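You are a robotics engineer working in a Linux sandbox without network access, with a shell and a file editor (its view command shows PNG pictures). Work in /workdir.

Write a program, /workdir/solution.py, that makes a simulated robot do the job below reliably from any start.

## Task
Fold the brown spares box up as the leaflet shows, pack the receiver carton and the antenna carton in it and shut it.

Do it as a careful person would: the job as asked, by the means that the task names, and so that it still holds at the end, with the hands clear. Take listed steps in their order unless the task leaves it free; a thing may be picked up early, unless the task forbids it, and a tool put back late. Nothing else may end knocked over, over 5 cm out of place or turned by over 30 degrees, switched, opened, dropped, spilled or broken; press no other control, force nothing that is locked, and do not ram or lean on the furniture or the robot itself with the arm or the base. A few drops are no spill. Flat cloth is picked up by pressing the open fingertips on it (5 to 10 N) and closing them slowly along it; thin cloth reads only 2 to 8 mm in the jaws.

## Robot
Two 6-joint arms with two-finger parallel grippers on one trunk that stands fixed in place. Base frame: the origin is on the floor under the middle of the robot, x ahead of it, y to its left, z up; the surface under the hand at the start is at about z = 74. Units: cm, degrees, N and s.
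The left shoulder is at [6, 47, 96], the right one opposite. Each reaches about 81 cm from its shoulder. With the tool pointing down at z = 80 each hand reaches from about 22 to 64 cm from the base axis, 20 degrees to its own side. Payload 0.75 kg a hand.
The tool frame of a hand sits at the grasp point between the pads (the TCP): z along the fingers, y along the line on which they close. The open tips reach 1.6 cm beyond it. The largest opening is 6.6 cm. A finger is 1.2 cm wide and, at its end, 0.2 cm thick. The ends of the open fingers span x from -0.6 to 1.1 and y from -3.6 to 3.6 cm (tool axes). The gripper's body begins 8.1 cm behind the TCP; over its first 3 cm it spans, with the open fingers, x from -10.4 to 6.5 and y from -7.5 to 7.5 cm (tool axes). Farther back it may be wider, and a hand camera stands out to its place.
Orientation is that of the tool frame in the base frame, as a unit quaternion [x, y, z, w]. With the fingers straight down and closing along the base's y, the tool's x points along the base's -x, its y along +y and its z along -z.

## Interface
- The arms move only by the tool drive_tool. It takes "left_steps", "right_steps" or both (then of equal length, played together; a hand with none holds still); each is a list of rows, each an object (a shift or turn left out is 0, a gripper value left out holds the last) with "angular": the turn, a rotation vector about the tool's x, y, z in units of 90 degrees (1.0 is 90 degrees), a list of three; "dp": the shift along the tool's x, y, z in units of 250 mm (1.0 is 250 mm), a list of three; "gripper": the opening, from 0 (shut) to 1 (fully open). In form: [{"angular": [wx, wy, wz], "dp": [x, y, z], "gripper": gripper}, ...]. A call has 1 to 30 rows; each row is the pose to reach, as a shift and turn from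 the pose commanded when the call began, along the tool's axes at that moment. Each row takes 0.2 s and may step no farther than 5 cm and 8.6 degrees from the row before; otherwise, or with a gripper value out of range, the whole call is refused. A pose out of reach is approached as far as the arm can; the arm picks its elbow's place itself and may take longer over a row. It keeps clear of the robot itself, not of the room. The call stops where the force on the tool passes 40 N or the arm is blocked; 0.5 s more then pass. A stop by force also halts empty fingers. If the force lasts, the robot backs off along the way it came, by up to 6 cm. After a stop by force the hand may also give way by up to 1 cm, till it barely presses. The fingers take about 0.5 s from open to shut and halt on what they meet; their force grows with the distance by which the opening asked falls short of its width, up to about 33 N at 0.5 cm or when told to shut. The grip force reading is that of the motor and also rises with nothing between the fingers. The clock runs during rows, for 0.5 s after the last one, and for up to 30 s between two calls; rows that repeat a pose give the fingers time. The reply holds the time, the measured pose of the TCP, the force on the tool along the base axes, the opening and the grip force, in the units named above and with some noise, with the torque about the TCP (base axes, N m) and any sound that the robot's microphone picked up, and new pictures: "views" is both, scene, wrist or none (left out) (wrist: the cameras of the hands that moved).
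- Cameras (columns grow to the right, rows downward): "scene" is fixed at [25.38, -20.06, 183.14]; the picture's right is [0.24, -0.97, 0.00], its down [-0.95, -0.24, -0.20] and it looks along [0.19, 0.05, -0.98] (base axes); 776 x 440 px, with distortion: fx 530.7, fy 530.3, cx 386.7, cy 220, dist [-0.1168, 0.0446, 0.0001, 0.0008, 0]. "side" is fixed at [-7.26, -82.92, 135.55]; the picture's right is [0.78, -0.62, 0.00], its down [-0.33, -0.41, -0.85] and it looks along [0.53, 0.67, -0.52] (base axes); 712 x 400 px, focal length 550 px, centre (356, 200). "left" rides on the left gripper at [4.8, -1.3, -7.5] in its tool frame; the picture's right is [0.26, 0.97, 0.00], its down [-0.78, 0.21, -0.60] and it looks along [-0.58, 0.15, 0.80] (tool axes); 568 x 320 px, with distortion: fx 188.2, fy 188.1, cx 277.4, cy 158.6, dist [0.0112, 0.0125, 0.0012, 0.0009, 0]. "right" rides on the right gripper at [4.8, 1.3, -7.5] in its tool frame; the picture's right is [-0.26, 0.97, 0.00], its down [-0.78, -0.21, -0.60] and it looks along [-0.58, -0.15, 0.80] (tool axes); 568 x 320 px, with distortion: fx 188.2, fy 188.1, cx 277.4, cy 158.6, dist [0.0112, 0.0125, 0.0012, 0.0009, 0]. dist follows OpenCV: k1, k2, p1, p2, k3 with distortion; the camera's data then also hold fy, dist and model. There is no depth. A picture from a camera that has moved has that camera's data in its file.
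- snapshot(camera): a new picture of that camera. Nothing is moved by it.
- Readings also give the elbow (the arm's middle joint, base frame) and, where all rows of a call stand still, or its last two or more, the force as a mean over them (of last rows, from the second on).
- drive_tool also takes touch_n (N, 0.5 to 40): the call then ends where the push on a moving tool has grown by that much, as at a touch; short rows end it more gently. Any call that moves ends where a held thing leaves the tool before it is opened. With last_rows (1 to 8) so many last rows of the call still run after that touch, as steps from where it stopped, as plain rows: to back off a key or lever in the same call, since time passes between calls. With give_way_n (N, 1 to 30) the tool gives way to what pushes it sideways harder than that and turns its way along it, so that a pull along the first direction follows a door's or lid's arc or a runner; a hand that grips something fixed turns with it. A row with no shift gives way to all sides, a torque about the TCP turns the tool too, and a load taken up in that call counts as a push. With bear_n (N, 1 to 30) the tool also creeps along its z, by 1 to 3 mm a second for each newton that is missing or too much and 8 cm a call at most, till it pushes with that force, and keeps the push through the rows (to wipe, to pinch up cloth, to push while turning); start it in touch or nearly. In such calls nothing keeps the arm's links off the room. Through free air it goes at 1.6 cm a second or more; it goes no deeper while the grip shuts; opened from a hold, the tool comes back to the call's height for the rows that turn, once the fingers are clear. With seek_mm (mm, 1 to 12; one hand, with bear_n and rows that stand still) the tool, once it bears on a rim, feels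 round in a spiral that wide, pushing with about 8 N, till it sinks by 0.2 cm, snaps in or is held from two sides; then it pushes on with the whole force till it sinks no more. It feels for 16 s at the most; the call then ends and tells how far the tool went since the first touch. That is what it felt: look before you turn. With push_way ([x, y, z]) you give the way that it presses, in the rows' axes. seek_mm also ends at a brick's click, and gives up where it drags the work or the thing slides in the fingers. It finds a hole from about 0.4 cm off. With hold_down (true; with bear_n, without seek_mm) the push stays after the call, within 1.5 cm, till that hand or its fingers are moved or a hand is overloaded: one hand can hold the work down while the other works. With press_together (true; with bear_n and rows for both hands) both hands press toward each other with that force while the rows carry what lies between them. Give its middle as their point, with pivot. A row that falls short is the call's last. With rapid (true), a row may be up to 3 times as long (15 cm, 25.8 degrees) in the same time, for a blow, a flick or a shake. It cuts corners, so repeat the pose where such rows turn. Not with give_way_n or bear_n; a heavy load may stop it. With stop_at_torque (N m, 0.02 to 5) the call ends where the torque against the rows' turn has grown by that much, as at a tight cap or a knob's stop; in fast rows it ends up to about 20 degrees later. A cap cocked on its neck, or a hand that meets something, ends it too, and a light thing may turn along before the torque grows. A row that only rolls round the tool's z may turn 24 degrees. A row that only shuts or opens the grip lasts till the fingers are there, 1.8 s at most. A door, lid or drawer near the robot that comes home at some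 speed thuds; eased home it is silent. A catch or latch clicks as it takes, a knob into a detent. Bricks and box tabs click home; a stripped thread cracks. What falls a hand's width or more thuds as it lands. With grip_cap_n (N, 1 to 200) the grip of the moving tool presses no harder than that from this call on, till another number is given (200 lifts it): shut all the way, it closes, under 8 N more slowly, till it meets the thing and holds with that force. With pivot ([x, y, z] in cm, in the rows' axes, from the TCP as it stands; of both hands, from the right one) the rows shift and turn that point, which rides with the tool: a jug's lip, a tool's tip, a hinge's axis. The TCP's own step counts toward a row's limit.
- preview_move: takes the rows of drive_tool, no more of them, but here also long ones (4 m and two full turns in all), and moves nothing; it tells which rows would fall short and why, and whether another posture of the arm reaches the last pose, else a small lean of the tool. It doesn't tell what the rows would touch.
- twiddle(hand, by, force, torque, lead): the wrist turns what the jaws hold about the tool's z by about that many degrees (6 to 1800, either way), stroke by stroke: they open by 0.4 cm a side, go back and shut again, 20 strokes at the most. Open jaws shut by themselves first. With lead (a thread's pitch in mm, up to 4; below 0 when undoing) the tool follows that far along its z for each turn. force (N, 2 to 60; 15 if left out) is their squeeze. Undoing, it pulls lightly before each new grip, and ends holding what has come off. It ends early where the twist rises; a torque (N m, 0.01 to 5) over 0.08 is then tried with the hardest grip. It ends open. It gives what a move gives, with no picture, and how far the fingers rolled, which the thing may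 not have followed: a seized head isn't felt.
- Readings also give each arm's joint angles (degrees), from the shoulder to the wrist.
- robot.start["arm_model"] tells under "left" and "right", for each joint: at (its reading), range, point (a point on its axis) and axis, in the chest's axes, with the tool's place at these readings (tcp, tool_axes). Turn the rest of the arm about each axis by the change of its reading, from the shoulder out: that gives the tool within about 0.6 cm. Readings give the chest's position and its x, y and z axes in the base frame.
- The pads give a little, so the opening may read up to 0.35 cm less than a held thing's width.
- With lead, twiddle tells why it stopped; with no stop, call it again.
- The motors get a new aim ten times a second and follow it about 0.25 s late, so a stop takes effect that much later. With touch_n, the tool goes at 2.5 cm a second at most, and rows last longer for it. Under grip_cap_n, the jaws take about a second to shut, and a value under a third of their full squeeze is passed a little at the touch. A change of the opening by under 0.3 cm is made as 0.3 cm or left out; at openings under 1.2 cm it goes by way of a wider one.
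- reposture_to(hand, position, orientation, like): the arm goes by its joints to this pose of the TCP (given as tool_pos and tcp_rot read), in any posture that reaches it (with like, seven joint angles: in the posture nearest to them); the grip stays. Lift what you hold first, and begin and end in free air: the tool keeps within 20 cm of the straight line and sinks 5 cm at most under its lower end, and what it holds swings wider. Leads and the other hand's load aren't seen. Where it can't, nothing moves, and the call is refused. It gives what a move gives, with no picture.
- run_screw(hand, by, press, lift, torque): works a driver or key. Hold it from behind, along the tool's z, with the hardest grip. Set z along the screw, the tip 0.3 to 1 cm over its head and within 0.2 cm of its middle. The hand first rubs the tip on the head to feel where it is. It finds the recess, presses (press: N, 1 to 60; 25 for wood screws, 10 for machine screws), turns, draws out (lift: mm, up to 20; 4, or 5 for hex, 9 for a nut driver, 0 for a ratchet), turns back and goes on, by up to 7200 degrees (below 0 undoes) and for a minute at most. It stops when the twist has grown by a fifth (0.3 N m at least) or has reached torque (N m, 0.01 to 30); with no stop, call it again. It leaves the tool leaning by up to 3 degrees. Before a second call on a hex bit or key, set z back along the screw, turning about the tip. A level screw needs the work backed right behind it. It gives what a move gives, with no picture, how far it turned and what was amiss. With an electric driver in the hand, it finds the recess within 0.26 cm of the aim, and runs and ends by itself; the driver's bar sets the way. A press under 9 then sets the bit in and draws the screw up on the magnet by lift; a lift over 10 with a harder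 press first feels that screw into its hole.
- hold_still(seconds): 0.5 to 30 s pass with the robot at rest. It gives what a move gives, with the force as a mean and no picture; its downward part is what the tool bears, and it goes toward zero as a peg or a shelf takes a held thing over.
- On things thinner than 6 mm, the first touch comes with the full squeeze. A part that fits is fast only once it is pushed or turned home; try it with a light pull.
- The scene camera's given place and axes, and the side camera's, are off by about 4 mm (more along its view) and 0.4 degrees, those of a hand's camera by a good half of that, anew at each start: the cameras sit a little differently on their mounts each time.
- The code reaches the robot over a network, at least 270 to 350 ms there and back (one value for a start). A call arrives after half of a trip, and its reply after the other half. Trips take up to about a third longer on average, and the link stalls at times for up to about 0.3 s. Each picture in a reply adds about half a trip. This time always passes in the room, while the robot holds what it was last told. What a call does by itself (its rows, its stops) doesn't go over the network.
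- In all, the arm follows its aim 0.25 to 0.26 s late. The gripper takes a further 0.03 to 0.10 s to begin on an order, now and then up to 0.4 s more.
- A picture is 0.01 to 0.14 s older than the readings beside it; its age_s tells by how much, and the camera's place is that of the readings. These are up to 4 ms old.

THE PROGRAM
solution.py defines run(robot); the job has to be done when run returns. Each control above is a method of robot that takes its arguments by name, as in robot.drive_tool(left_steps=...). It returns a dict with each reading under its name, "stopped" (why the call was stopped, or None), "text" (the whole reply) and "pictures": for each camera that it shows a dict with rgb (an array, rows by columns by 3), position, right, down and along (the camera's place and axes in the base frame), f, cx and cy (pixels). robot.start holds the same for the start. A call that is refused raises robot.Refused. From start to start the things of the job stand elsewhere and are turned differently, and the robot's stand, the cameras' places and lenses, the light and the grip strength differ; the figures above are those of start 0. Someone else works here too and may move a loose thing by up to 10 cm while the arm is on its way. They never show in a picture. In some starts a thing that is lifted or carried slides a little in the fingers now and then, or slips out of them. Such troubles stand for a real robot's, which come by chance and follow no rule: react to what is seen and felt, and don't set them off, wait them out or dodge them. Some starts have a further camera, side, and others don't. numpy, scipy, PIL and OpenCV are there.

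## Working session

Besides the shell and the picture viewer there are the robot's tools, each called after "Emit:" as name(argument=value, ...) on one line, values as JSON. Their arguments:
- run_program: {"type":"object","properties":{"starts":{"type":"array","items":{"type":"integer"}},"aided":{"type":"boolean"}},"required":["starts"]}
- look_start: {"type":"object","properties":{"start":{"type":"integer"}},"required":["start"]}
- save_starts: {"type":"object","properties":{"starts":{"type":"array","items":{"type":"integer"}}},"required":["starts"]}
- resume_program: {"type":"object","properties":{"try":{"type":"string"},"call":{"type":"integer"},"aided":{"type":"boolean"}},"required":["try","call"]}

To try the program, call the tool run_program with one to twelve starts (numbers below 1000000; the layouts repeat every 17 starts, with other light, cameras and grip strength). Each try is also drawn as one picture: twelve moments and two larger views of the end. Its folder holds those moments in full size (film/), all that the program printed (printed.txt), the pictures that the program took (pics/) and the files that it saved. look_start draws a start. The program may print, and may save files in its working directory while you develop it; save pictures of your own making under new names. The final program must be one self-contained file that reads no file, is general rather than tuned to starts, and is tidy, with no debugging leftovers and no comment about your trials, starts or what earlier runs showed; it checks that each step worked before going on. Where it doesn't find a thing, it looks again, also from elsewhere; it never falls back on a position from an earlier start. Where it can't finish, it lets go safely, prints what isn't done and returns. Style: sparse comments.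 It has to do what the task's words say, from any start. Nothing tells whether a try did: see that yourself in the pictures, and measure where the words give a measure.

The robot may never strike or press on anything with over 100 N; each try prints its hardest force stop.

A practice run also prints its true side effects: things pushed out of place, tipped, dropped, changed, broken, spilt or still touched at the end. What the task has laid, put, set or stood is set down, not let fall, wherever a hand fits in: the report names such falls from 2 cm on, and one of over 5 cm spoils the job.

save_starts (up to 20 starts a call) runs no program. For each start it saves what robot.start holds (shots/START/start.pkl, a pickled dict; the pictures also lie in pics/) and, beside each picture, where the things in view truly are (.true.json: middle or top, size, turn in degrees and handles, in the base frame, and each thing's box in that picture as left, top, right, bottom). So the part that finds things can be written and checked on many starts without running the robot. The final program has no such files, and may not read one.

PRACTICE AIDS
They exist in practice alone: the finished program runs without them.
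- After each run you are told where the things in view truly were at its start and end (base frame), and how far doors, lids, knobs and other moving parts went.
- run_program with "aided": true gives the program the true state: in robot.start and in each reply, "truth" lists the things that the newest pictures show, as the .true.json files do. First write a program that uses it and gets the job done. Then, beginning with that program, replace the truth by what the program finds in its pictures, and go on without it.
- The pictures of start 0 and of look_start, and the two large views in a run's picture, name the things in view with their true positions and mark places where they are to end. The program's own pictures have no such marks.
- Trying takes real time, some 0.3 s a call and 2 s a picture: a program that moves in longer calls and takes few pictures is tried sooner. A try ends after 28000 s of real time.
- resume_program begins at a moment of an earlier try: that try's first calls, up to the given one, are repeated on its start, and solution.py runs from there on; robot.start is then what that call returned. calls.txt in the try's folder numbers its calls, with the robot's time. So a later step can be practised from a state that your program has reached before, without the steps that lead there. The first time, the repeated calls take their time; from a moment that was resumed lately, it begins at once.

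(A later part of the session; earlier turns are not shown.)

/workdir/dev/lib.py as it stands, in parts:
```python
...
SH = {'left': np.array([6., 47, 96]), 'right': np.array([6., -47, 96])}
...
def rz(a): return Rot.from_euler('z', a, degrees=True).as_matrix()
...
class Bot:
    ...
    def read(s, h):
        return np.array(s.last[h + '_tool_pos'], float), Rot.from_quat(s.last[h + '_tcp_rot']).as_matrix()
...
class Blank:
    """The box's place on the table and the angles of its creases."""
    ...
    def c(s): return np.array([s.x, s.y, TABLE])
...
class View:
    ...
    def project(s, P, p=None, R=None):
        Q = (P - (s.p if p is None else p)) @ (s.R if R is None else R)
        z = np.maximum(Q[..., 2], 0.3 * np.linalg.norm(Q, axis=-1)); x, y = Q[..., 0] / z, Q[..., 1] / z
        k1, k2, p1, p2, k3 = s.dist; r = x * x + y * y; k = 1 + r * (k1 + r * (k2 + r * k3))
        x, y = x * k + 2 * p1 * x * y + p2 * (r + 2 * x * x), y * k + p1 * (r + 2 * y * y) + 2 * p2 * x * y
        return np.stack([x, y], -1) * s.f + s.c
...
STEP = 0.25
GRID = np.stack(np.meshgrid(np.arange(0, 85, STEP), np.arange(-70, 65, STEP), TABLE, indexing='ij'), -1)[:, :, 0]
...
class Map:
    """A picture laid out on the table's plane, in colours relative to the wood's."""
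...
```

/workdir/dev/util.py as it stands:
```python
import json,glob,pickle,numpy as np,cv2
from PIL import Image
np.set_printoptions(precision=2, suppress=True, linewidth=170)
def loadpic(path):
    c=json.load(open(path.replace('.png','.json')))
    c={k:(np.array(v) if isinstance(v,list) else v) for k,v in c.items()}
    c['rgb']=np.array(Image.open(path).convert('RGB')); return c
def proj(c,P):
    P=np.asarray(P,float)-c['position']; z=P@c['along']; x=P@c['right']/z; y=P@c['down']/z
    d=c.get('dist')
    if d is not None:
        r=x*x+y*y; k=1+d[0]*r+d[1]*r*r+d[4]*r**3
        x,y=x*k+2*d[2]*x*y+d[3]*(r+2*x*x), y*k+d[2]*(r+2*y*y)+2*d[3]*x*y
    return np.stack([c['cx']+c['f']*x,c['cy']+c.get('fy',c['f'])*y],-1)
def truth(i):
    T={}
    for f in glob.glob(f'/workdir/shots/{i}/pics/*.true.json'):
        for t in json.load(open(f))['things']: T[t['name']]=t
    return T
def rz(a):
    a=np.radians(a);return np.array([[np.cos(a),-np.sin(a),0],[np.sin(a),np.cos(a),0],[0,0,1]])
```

View /workdir/start0/pics/000_scene.png

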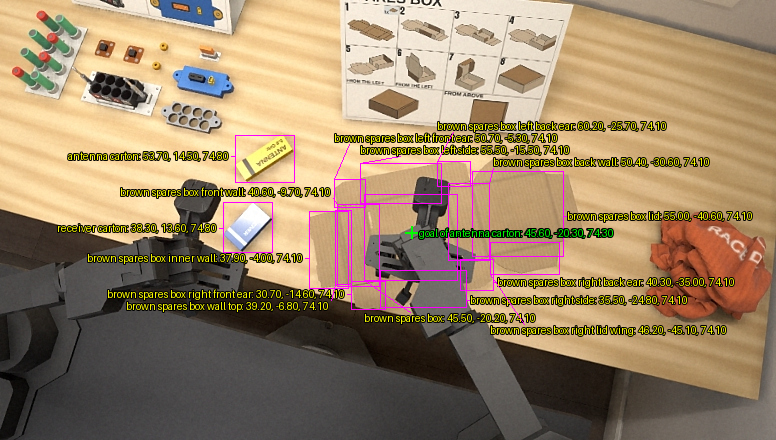

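View /workdir/start0/pics/000_side.png

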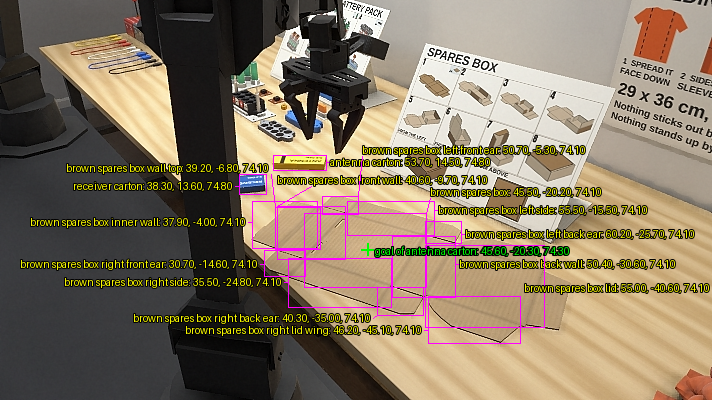

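```bash
cd /workdir; python3 -c "import black" ; python3 -c "import autopep8"; python3 -c "import yapf"; python3 -c "import pyflakes"; cat > dev/t.py <<'EOF'
import sys; sys.path.insert(0,'/workdir/dev')
from lib import *
from util import loadpic, truth
ims=[]
for i in range(17):
    v=View(loadpic(f'/workdir/shots/{i}/pics/000_scene.png')); T=truth(i); M=Map(v,0.8); out=f'{i}'
    for n in ('receiver carton','antenna carton'):
        t=T[n]; c=np.array(t['centre']); g=np.stack(np.meshgrid(np.arange(8,-8,-.15),np.arange(8,-8,-.15),0,indexing='ij'),-1)[:,:,0]+c
        uv=v.project(g).astype(np.float32); ims.append(cv2.remap(v.rgb,uv[...,0],uv[...,1],cv2.INTER_LINEAR).astype(np.uint8))
        Q=(GRID-c)@rz(t['yaw']); m=(abs(Q[...,0])<t['size'][0]/2-.5)&(abs(Q[...,1])<t['size'][1]/2-.5)
        out+=f" | {c[:2]} {t['yaw']:.0f} lum {np.median(M.lum[m]):.2f} red {np.median(M.red[m]):.2f} yel {np.percentile(M.yellow[m],[15,50,85])}"
    print(out)
ims+=[ims[0]*0]*2
cv2.imwrite('/workdir/a.png',np.vstack([np.hstack(ims[j:j+12]) for j in range(0,36,12)])[...,::-1])
EOF
python3 dev/t.py
```

```text
0 | [38.3 13.6] 153 lum -0.01 red -0.16 yel [-0.43 -0.31 -0.26] | [53.7 14.5] 139 lum 0.00 red -0.11 yel [0.16 0.31 0.42]
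1 | [28.6 20.9] -101 lum -0.10 red -0.11 yel [-0.37 -0.32 -0.26] | [39.1 15. ] 54 lum -1.28 red 0.05 yel [-0.22 -0.2   0.09]
2 | [35.  14.5] 133 lum -0.11 red -0.15 yel [-0.44 -0.35 -0.26] | [45.8 18.1] -105 lum -0.55 red -0.06 yel [-0.23 -0.22 -0.22]
3 | [28.2 14.7] -81 lum -0.34 red -0.25 yel [-0.6  -0.46 -0.35] | [43.1 16.7] -75 lum -1.07 red -0.10 yel [-0.25 -0.22  0.19]
4 | [34.9  8.1] -129 lum -0.43 red -0.34 yel [-0.64 -0.55 -0.38] | [45.   4.9] 84 lum 0.04 red -0.03 yel [0.37 0.54 0.61]
5 | [38.9 11.6] 9 lum -0.20 red -0.20 yel [-0.49 -0.4  -0.28] | [53.1 12.2] -152 lum 0.07 red -0.09 yel [-0.03  0.17  0.32]
6 | [31.  24.7] 65 lum -0.11 red -0.21 yel [-0.44 -0.34 -0.22] | [43.6 30.9] -27 lum -0.02 red -0.01 yel [0.38 0.48 0.64]
7 | [38.5 20.7] -95 lum -0.21 red -0.24 yel [-0.62 -0.45 -0.32] | [50.5 18.5] 127 lum 0.05 red -0.09 yel [0.28 0.41 0.49]
8 | [30.6 17. ] -62 lum -0.49 red -0.32 yel [-0.61 -0.55 -0.4 ] | [41.8 20.4] -101 lum 0.01 red -0.05 yel [0.3  0.37 0.49]
9 | [33.4 16. ] -8 lum -1.23 red -0.09 yel [-0.63 -0.23 -0.16] | [39.6  7.6] 2 lum -0.00 red -0.07 yel [0.24 0.36 0.42]
10 | [33.3 29.1] -5 lum -0.06 red -0.23 yel [-0.53 -0.43 -0.34] | [49.5 30. ] -103 lum 0.09 red -0.06 yel [0.5  0.68 0.8 ]
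11 | [33.  17.8] 72 lum -0.62 red -0.30 yel [-0.6  -0.51 -0.31] | [43.  18.7] -116 lum 0.01 red -0.08 yel [0.11 0.19 0.29]
12 | [25.2 24.2] -62 lum 0.03 red -0.19 yel [-0.44 -0.34 -0.22] | [36.9 29.8] 119 lum 0.06 red -0.03 yel [0.35 0.49 0.62]
13 | [38.2 15.1] 54 lum -0.11 red -0.14 yel [-0.39 -0.32 -0.14] | [61.6 17.6] -127 lum -0.10 red -0.02 yel [0.09 0.43 0.5 ]
14 | [28.8 16.6] 61 lum -0.01 red -0.11 yel [-0.46 -0.25 -0.23] | [42.6 17.2] 126 lum -0.65 red -0.05 yel [-0.24 -0.2   0.33]
15 | [31.3 11.1] 61 lum -0.47 red -0.27 yel [-0.6  -0.48 -0.12] | [44.9 13.2] 51 lum -0.21 red -0.01 yel [0.01 0.47 0.65]
16 | [29.6 16.3] -32 lum -0.57 red -0.32 yel [-0.63 -0.56 -0.45] | [41.7 23.9] -109 lum -0.00 red -0.07 yel [0.04 0.1  0.18]Traceback (most recent call last):
  File "<string>", line 1, in <module>
    import black
ModuleNotFoundError: No module named 'black'
Traceback (most recent call last):
  File "<string>", line 1, in <module>
    import autopep8
ModuleNotFoundError: No module named 'autopep8'
Traceback (most recent call last):
  File "<string>", line 1, in <module>
    import yapf
ModuleNotFoundError: No module named 'yapf'
Traceback (most recent call last):
  File "<string>", line 1, in <module>
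    import pyflakes
ModuleNotFoundError: No module named 'pyflakes'
```

View /workdir/a.png

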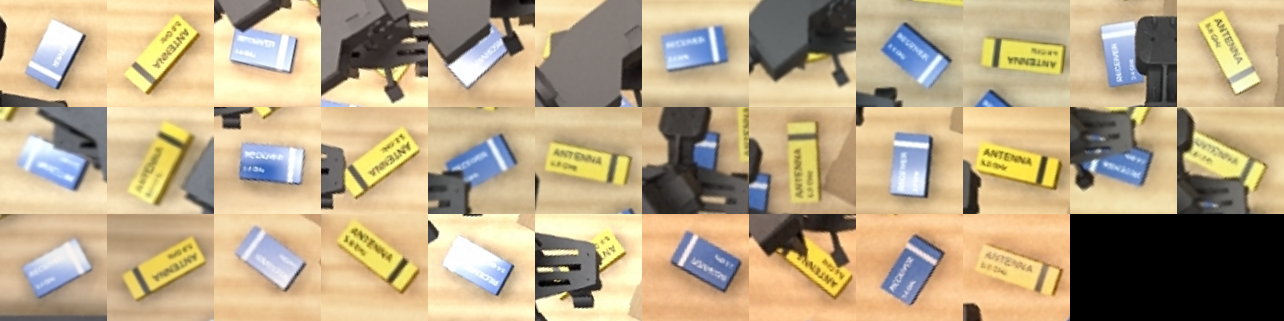

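```bash
cd /workdir; cat > dev/cart.py <<'EOF'
CARTONS = {'receiver': (9.2, 5.2), 'antenna': (12.0, 4.2)}
THICK = 1.6
def search_carton(view, name, near=None, reach=14):
    """The carton's place, found by its colour and size, and how well it matches (1 is perfect)."""
    M = Map(view, THICK / 2)
    if name == 'antenna': tint = np.clip((M.yellow - M.red - 0.06) / 0.1, 0, 1) * (M.red < 0.06) * (M.lum > -1)
    else: tint = np.clip((-M.yellow - M.red - 0.12) / 0.15, 0, 1) * (M.lum - M.yellow - M.red > -0.4)
    tint = cv2.GaussianBlur((tint * M.seen).astype(np.float32), (0, 0), 1.2)
    allowed = 1 if near is None else np.linalg.norm(GRID - near.c, axis=-1) < reach
    Q = np.stack(np.mgrid[-34:35, -34:35, :1], -1)[:, :, 0] * STEP; found = []
    for yaw in range(0, 180, 3):
        out = np.max(abs(Q @ rz(yaw))[..., :2] - np.divide(CARTONS[name], 2), -1)
        inside, ring = np.clip(0.5 - out / STEP, 0, 1), np.clip(0.5 - (abs(out - 0.8) - 0.6) / STEP, 0, 1)
        S = allowed * cv2.filter2D(tint, -1, inside / inside.sum() - ring / ring.sum(), borderType=cv2.BORDER_CONSTANT)
        i = np.unravel_index(np.argmax(S), S.shape); found.append((S[i], *GRID[i][:2], yaw))
    score, x, y, yaw = max(found)
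    return Blank(x, y, yaw), score
EOF
cat > dev/t.py <<'EOF'
import sys; sys.path.insert(0,'/workdir/dev')
from lib import *
from util import loadpic, truth
exec(open('/workdir/dev/cart.py').read())
for i in range(17):
    T=truth(i); out=f'{i}'
    for cam in ('scene','left'):
      v=View(loadpic(f'/workdir/shots/{i}/pics/000_{cam}.png'))
      for n in CARTONS:
        t=T[n+' carton']; c,s=search_carton(v,n); e=c.c[:2]-t['centre'][:2]
        out+=f" | {s:.2f} "+(f"{e[0]:.1f} {e[1]:.1f} {(c.yaw-t['yaw']+90)%180-90:.0f}" if np.linalg.norm(e)<4 else f'FALSE {c.x:.0f},{c.y:.0f}')
    print(out)
EOF
time python3 dev/t.py
```

```text
0 | 0.89 -0.0 -0.1 0 | 0.81 0.0 0.0 -1 | 0.88 -1.8 2.7 -3 | 0.86 -2.7 2.0 -7
1 | 0.87 0.6 0.9 2 | 0.07 FALSE 57,52 | 0.89 1.1 -0.6 -4 | 0.86 0.9 -1.0 -3
2 | 0.71 FALSE 80,62 | 0.07 FALSE 46,25 | 0.87 -0.5 -2.5 -1 | 0.84 -0.0 -2.9 0
3 | 0.82 0.8 0.1 0 | 0.11 FALSE 78,62 | 0.87 0.3 -0.7 0 | 0.79 0.9 -0.7 0
4 | 0.83 -0.4 -0.8 0 | 0.83 -0.2 -0.9 0 | 0.85 0.6 -0.1 0 | 0.76 1.0 -0.4 0
5 | 0.86 -0.1 0.4 0 | 0.69 0.4 0.3 -1 | 0.87 -1.1 -1.6 0 | 0.81 -1.4 -1.4 2
6 | 0.73 -0.2 0.3 1 | 0.76 -0.1 0.4 0 | 0.53 FALSE 72,49 | 0.62 -0.4 -0.6 0
7 | 0.84 -0.5 -0.4 -1 | 0.78 -0.2 -0.8 2 | 0.75 -0.2 -1.2 2 | 0.32 -1.2 1.0 5
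8 | 0.73 -0.1 -0.2 -1 | 0.79 -0.5 0.1 -1 | 0.87 0.4 -1.0 -1 | 0.77 0.7 -1.4 -1
9 | 0.66 FALSE 77,-4 | 0.82 -0.1 -0.1 1 | 0.87 0.9 0.5 8 | 0.71 3.6 1.2 7
10 | 0.83 -0.5 -0.1 -1 | 0.76 -0.8 0.0 1 | 0.86 -0.5 -0.4 2 | 0.78 -0.5 0.5 4
11 | 0.74 -0.2 0.7 0 | 0.80 0.0 0.8 -1 | 0.70 FALSE 80,-21 | 0.82 -1.5 -0.7 -1
12 | 0.85 -0.2 -0.4 2 | 0.77 -0.1 -0.6 1 | 0.67 FALSE 58,-1 | 0.38 1.9 1.2 1
13 | 0.87 1.5 -0.3 0 | 0.80 1.9 -0.4 1 | 0.27 FALSE 66,41 | 0.00 FALSE 0,-70
14 | 0.88 0.4 0.6 -1 | 0.33 1.9 -3.2 72 | 0.88 1.2 0.9 -1 | 0.80 1.6 0.8 0
15 | 0.83 1.2 -1.3 -1 | 0.66 0.4 -1.9 3 | 0.87 0.2 -0.3 -1 | 0.79 0.6 -0.2 0
16 | 0.86 -0.4 -0.3 -1 | 0.71 -0.5 -0.1 1 | 0.67 1.4 1.2 -10 | 0.78 2.0 0.6 -5
real	0m29.214s
user	0m29.080s
sys	0m0.372s
```

```bash
cd /workdir; cat > dev/cart.py <<'EOF'
CARTONS = {'receiver': (9.2, 5.2), 'antenna': (12.0, 4.2)}
THICK = 1.6
IN_REACH = np.linalg.norm(GRID[..., :2] - SH['left'][:2], axis=-1) < 72
def search_carton(view, name, near=None, reach=14):
    """The carton's place, found by its colour and size, and how well it matches (1 is perfect)."""
    M = Map(view, THICK / 2)
    if name == 'antenna': tint = np.clip((M.yellow - M.red - 0.06) / 0.1, 0, 1) * (M.red < 0.06) * (M.lum > -1)
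    else: tint = np.clip((-M.yellow - M.red - 0.12) / 0.15, 0, 1) * (M.lum - M.yellow - M.red > -0.4)
    tint, clutter = (cv2.GaussianBlur(a.astype(np.float32), (0, 0), 1.2) for a in (tint * M.seen, np.maximum(tint, ~M.warm)))
    allowed = IN_REACH if near is None else np.linalg.norm(GRID - near.c, axis=-1) < reach
    Q = np.stack(np.mgrid[-34:35, -34:35, :1], -1)[:, :, 0] * STEP; found = []
    for yaw in range(0, 180, 3):
        out = np.max(abs(Q @ rz(yaw))[..., :2] - np.divide(CARTONS[name], 2), -1)
        inside, ring = np.clip(0.5 - out / STEP, 0, 1), np.clip(0.5 - (abs(out - 0.8) - 0.6) / STEP, 0, 1)
        S = allowed * (cv2.filter2D(tint, -1, inside / inside.sum()) - cv2.filter2D(clutter, -1, ring / ring.sum()))
        i = np.unravel_index(np.argmax(S), S.shape); found.append((S[i], *GRID[i][:2], yaw))
    score, x, y, yaw = max(found)
    return Blank(x, y, yaw), score
EOF
cat > dev/t.py <<'EOF'
import sys; sys.path.insert(0,'/workdir/dev')
from lib import *
from util import loadpic, truth
exec(open('/workdir/dev/cart.py').read()); IR=IN_REACH
for i in range(17):
    T=truth(i); out=f'{i}'
    for cam in ('scene','left'):
      v=View(loadpic(f'/workdir/shots/{i}/pics/000_{cam}.png'))
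      for n in CARTONS:
        t=T[n+' carton']; far=np.linalg.norm(GRID[...,:2]-t['centre'][:2],axis=-1)>8
        IN_REACH=IR&~far; c,s=search_carton(v,n); IN_REACH=IR&far; f,sf=search_carton(v,n)
        out+=f" | {s:.2f} vs {sf:.2f} ({f.x:.0f},{f.y:.0f})"
    print(out)
EOF
time python3 dev/t.py
```

```text
0 | 0.85 vs 0.53 (68,36) | 0.71 vs 0.16 (60,9) | 0.86 vs 0.45 (64,32) | 0.70 vs 0.28 (48,20)
1 | 0.79 vs 0.56 (64,6) | -0.00 vs 0.07 (58,52) | 0.89 vs 0.44 (63,3) | 0.82 vs 0.20 (36,8)
2 | 0.42 vs 0.51 (63,42) | -0.00 vs 0.03 (68,51) | 0.87 vs 0.47 (77,37) | 0.72 vs 0.30 (44,10)
3 | 0.82 vs 0.52 (58,37) | -0.00 vs 0.04 (63,46) | 0.58 vs 0.50 (76,32) | 0.67 vs 0.17 (46,9)
4 | 0.81 vs 0.61 (62,30) | 0.83 vs 0.25 (44,-3) | 0.85 vs 0.47 (64,24) | 0.74 vs 0.16 (48,12)
5 | 0.61 vs 0.54 (68,42) | 0.69 vs 0.21 (60,16) | 0.86 vs 0.49 (77,38) | 0.77 vs 0.25 (46,8)
6 | 0.66 vs 0.51 (68,12) | 0.63 vs 0.13 (36,34) | -0.00 vs 0.36 (50,59) | 0.40 vs 0.06 (51,28)
7 | 0.84 vs 0.40 (56,50) | 0.68 vs 0.19 (54,12) | 0.52 vs 0.41 (62,35) | 0.16 vs 0.03 (46,25)
8 | 0.67 vs 0.61 (57,41) | 0.79 vs 0.18 (40,12) | 0.87 vs 0.50 (76,36) | 0.74 vs 0.21 (40,12)
9 | -0.00 vs 0.65 (57,36) | 0.81 vs 0.15 (48,8) | 0.83 vs 0.16 (35,6) | 0.67 vs 0.32 (48,9)
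10 | 0.81 vs 0.52 (68,20) | 0.71 vs 0.18 (48,22) | 0.86 vs 0.51 (75,52) | 0.69 vs 0.15 (48,38)
11 | 0.43 vs 0.63 (58,42) | 0.60 vs 0.13 (63,52) | 0.22 vs 0.48 (61,11) | 0.82 vs 0.20 (39,12)
12 | 0.85 vs 0.52 (60,18) | 0.77 vs 0.20 (41,23) | -0.00 vs 0.50 (71,51) | -0.00 vs 0.00 (59,33)
13 | 0.87 vs 0.50 (70,36) | 0.74 vs 0.24 (69,20) | -0.00 vs 0.00 (42,43) | -0.00 vs 0.00 (37,55)
14 | 0.86 vs 0.48 (58,38) | 0.21 vs 0.13 (48,11) | 0.84 vs 0.49 (77,36) | 0.73 vs 0.19 (49,12)
15 | 0.81 vs 0.48 (59,35) | 0.44 vs 0.17 (41,6) | 0.78 vs 0.47 (76,33) | 0.78 vs 0.19 (51,19)
16 | 0.85 vs 0.58 (57,46) | 0.69 vs 0.12 (39,16) | 0.34 vs 0.43 (62,39) | 0.74 vs 0.25 (47,30)
real	1m58.033s
user	1m57.725s
sys	0m0.596s
```

```bash
cd /workdir; for r in 025 034 035 036 037 038 041 043; do echo "== $r"; sed -n '/^def run/,$p' runs/${r}_start10/solution.py | grep -v -e '^def run' -e 'finally' -e 'B.save' -e 'except Stopped' -e 'try:' -e 'J = Job'; done; cat runs/035_start10/printed.txt | tail -22 | cut -c1-150
```

```text
== 025
        J.pinch(L, (0, -20.6), (0, -1), (0, -1), 5.7); L.park(); J.box.fold['inner'] = 18; J.look('pinched')
        L.hold((0, -4, 0.3), lean(0, -35, (0, -1)))
        J.ear(R, 1, 1); J.ear(R, -1, 1); L.lift(); L.park(); R.park(); J.look()
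        R.hold((0, 11.5, 0.3), lean(0, 25, (0, -1)))
        J.ear(L, 1, -1); J.ear(L, -1, -1); R.lift(); R.park(); L.park(); J.look()
        R.hold((0, 4, 0.3), lean(0, 25, (-1, 0))); J.front(); R.lift(); R.park(); L.park(); J.look()
== 034
        J.roll(); R.lift(); R.park(); L.park()
        J.box.fold.update({k: 90 for k in J.box.fold}, front=90, top=90); J.look()
== 035
        J.roll(); R.lift(); R.park(); L.park()
        J.box.fold.update({k: 90 for k in J.box.fold}, front=90, top=90); J.look()
== 036
        J.box.fold.update({('ear', 1, 1): 76, ('ear', -1, 1): 72, 'top': 81, 'inner': 99})
        J.slide(39, 6)
        J.pinch(R, (0, 35.6), (0, 1), (0, -1), 4.9); J.box.fold['flap'] = 15; R.park(); J.look('flap')
        for u in (1, -1):
            J.pinch(R, (12.6 * u, 24), (u, 0), (-1, 0), 4.9); J.box.fold['wing', u] = 15; R.park(); J.look('wing')
        L.hold((0, 16.5, CARD), lean(0, -35, (1, 0)), force=18)
        for u in (1, -1): J.over(('wing', u), (7.7 * u, 24), (u, 0), (-1, 0), 158)
        peek(J, 'scene'); stash(J)
== 037
        J.box.fold.update({('ear', 1, 1): 76, ('ear', -1, 1): 72, 'top': 81, 'inner': 99})
        J.pinch(R, (0, 35.6), (0, 1), (0, -1), 4.9); J.box.fold['flap'] = 15; R.park(); J.look('flap')
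        for u in (1, -1):
            J.pinch(R, (12.6 * u, 24), (u, 0), (-1, 0), 4.9); J.box.fold['wing', u] = 15; R.park(); J.look('wing')
        L.hold((0, 16.5, CARD), lean(0, -35, (1, 0)), force=18)
        for u in (1, -1): J.over(('wing', u), (7.7 * u, 24), (u, 0), (-1, 0), 158)
        peek(J, 'scene'); stash(J)
== 038
        L.lift(12); L.park(); R.park(); J.look()
        J.steady(); J.back(); R.park(); L.lift(5)
        L.hold((0, 16.5, CARD), lean(0, -30, (-1, 0)), force=18); peek(J, 'scene', 'held'); stash(J)
        J.over('flap', (0, 30.7), (0, 1), (0, -1), 105, (0, 0))
        L.lift(12); R.park(); J.steady(); peek(J, 'scene'); stash(J)
== 041
        L.lift(12); L.park(); R.park(); J.look()
        J.steady(); J.box.fold.update({('side', 1): 89, ('side', -1): 89})
        J.ear(R, 1, 1, 60, 162); J.ear(R, -1, 1, 60, 162); peek(J, 'scene'); stash(J)
        J.back(); R.park(); L.lift(5)
        L.hold((0, 16.5, CARD), lean(0, -30, (-1, 0)), force=18); peek(J, 'scene', 'held'); stash(J)
        J.over('flap', (0, 30.7), (0, 1), (0, -1), 105, (0, 0))
        L.lift(12); R.park(); L.park(); J.look()
== 043
        J.box.x, J.box.y, J.box.yaw = 40.45, 5.55, 175.1
        J.steady(); J.rear(); J.tuck()
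[308] up | 39.3 -2.0 176.0 t1 top=7 inn=24 fro=90 EFb=80 ENb=80 EFf=90 ENf=90 SF=87 SN=89
[310] 90 [-0.54 -0.32  0.18] 5.97 0.0 | 39.4 -2.0 176.0 t1 top=26 inn=34 fro=90 EFf=90 EFb=79 ENb=80 ENf=90 SF=87 SN=89
[312] 90 [-0.54 -0.15  0.38] 4.77 0.2 | 39.4 -2.0 176.0  top=50 inn=34 fro=90 EFf=90 ENf=90 EFb=78 ENb=79 SF=88 SN=89
  left the tool
[315] 89 [-0.53 -0.06  0.43] 4.08 0.5 | 39.3 -2.2 176.0  top=71 inn=35 fro=90 EFf=90 ENf=90 EFb=77 ENb=79 SF=88 SN=88
[317] 89 [-0.47  0.01  0.45] 3.79 0.6 | 39.3 -2.2 176.0  top=88 inn=35 fro=90 EFf=90 ENf=90 EFb=77 ENb=79 SF=89 SN=89
[319] 89 [-0.4   0.01  0.39] 4.19 0.4 | 39.3 -2.2 176.0  inn=37 top=94 fro=90 EFf=90 ENf=90 EFb=77 ENb=79 SF=90 SN=90
[321] 89 [-0.43  0.03  0.36] 4.14 1.5 | 39.3 -2.2 176.0  inn=41 fro=90 top=97 EFf=90 ENf=90 EFb=77 ENb=79 SF=90 SN=90
[323] shut 3.63 [-0.27 -7.02  1.54] 0.0 | 39.3 -2.3 176.0  inn=51 fro=90 top=98 EFf=90 ENf=90 EFb=77 ENb=79 SF=90 SN=90
[325] shut 2.75 [-0.12 -7.36  1.19] 2.7 | 39.3 -2.4 177.0  inn=62 fro=90 top=97 EFf=90 ENf=90 EFb=77 ENb=79 SF=90 SN=90
[327] shut 2.4 [-0.1  -7.58  1.23] 10.3 | 39.2 -2.4 177.0  inn=72 fro=89 top=91 EFf=90 ENf=90 EFb=75 ENb=79 SF=89 SN=90
[329] shut 1.74 [-0.01 -7.97  1.28] 13.6 | 39.2 -2.3 177.0  inn=93 fro=89 top=77 EFf=90 ENf=90 EFb=73 ENb=78 SF=89 SN=89
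  left the tool
[331] shut 0.86 [ 0.04 -8.4   1.05] 13.0 | 39.2 -2.3 177.0  fro=90 inn=100 top=80 EFf=90 ENf=90 EFb=72 ENb=76 SF=89 SN=89
  [332] NOTE ['heard: click, click']
[333] shut 0.86 [ 0.07 -8.49  1.09] 14.8 | 39.1 -2.2 177.0  fro=90 inn=100 top=81 EFf=90 ENf=90 EFb=72 ENb=76 SF=89 SN=89
[335] open 2.37 | 39.1 -2.2 177.0  fro=90 inn=99 top=81 EFf=90 ENf=90 EFb=71 ENb=76 SF=89 SN=89
[337] open 4.96 | 39.1 -2.2 177.0  fro=90 inn=99 top=81 EFf=90 ENf=90 EFb=71 ENb=76 SF=89 SN=89
[343]  39.03 -2.24 177.0 0.73 0.86 | 39.1 -2.2 177.0  ENb=76 top=81 ENf=90 fro=90
```

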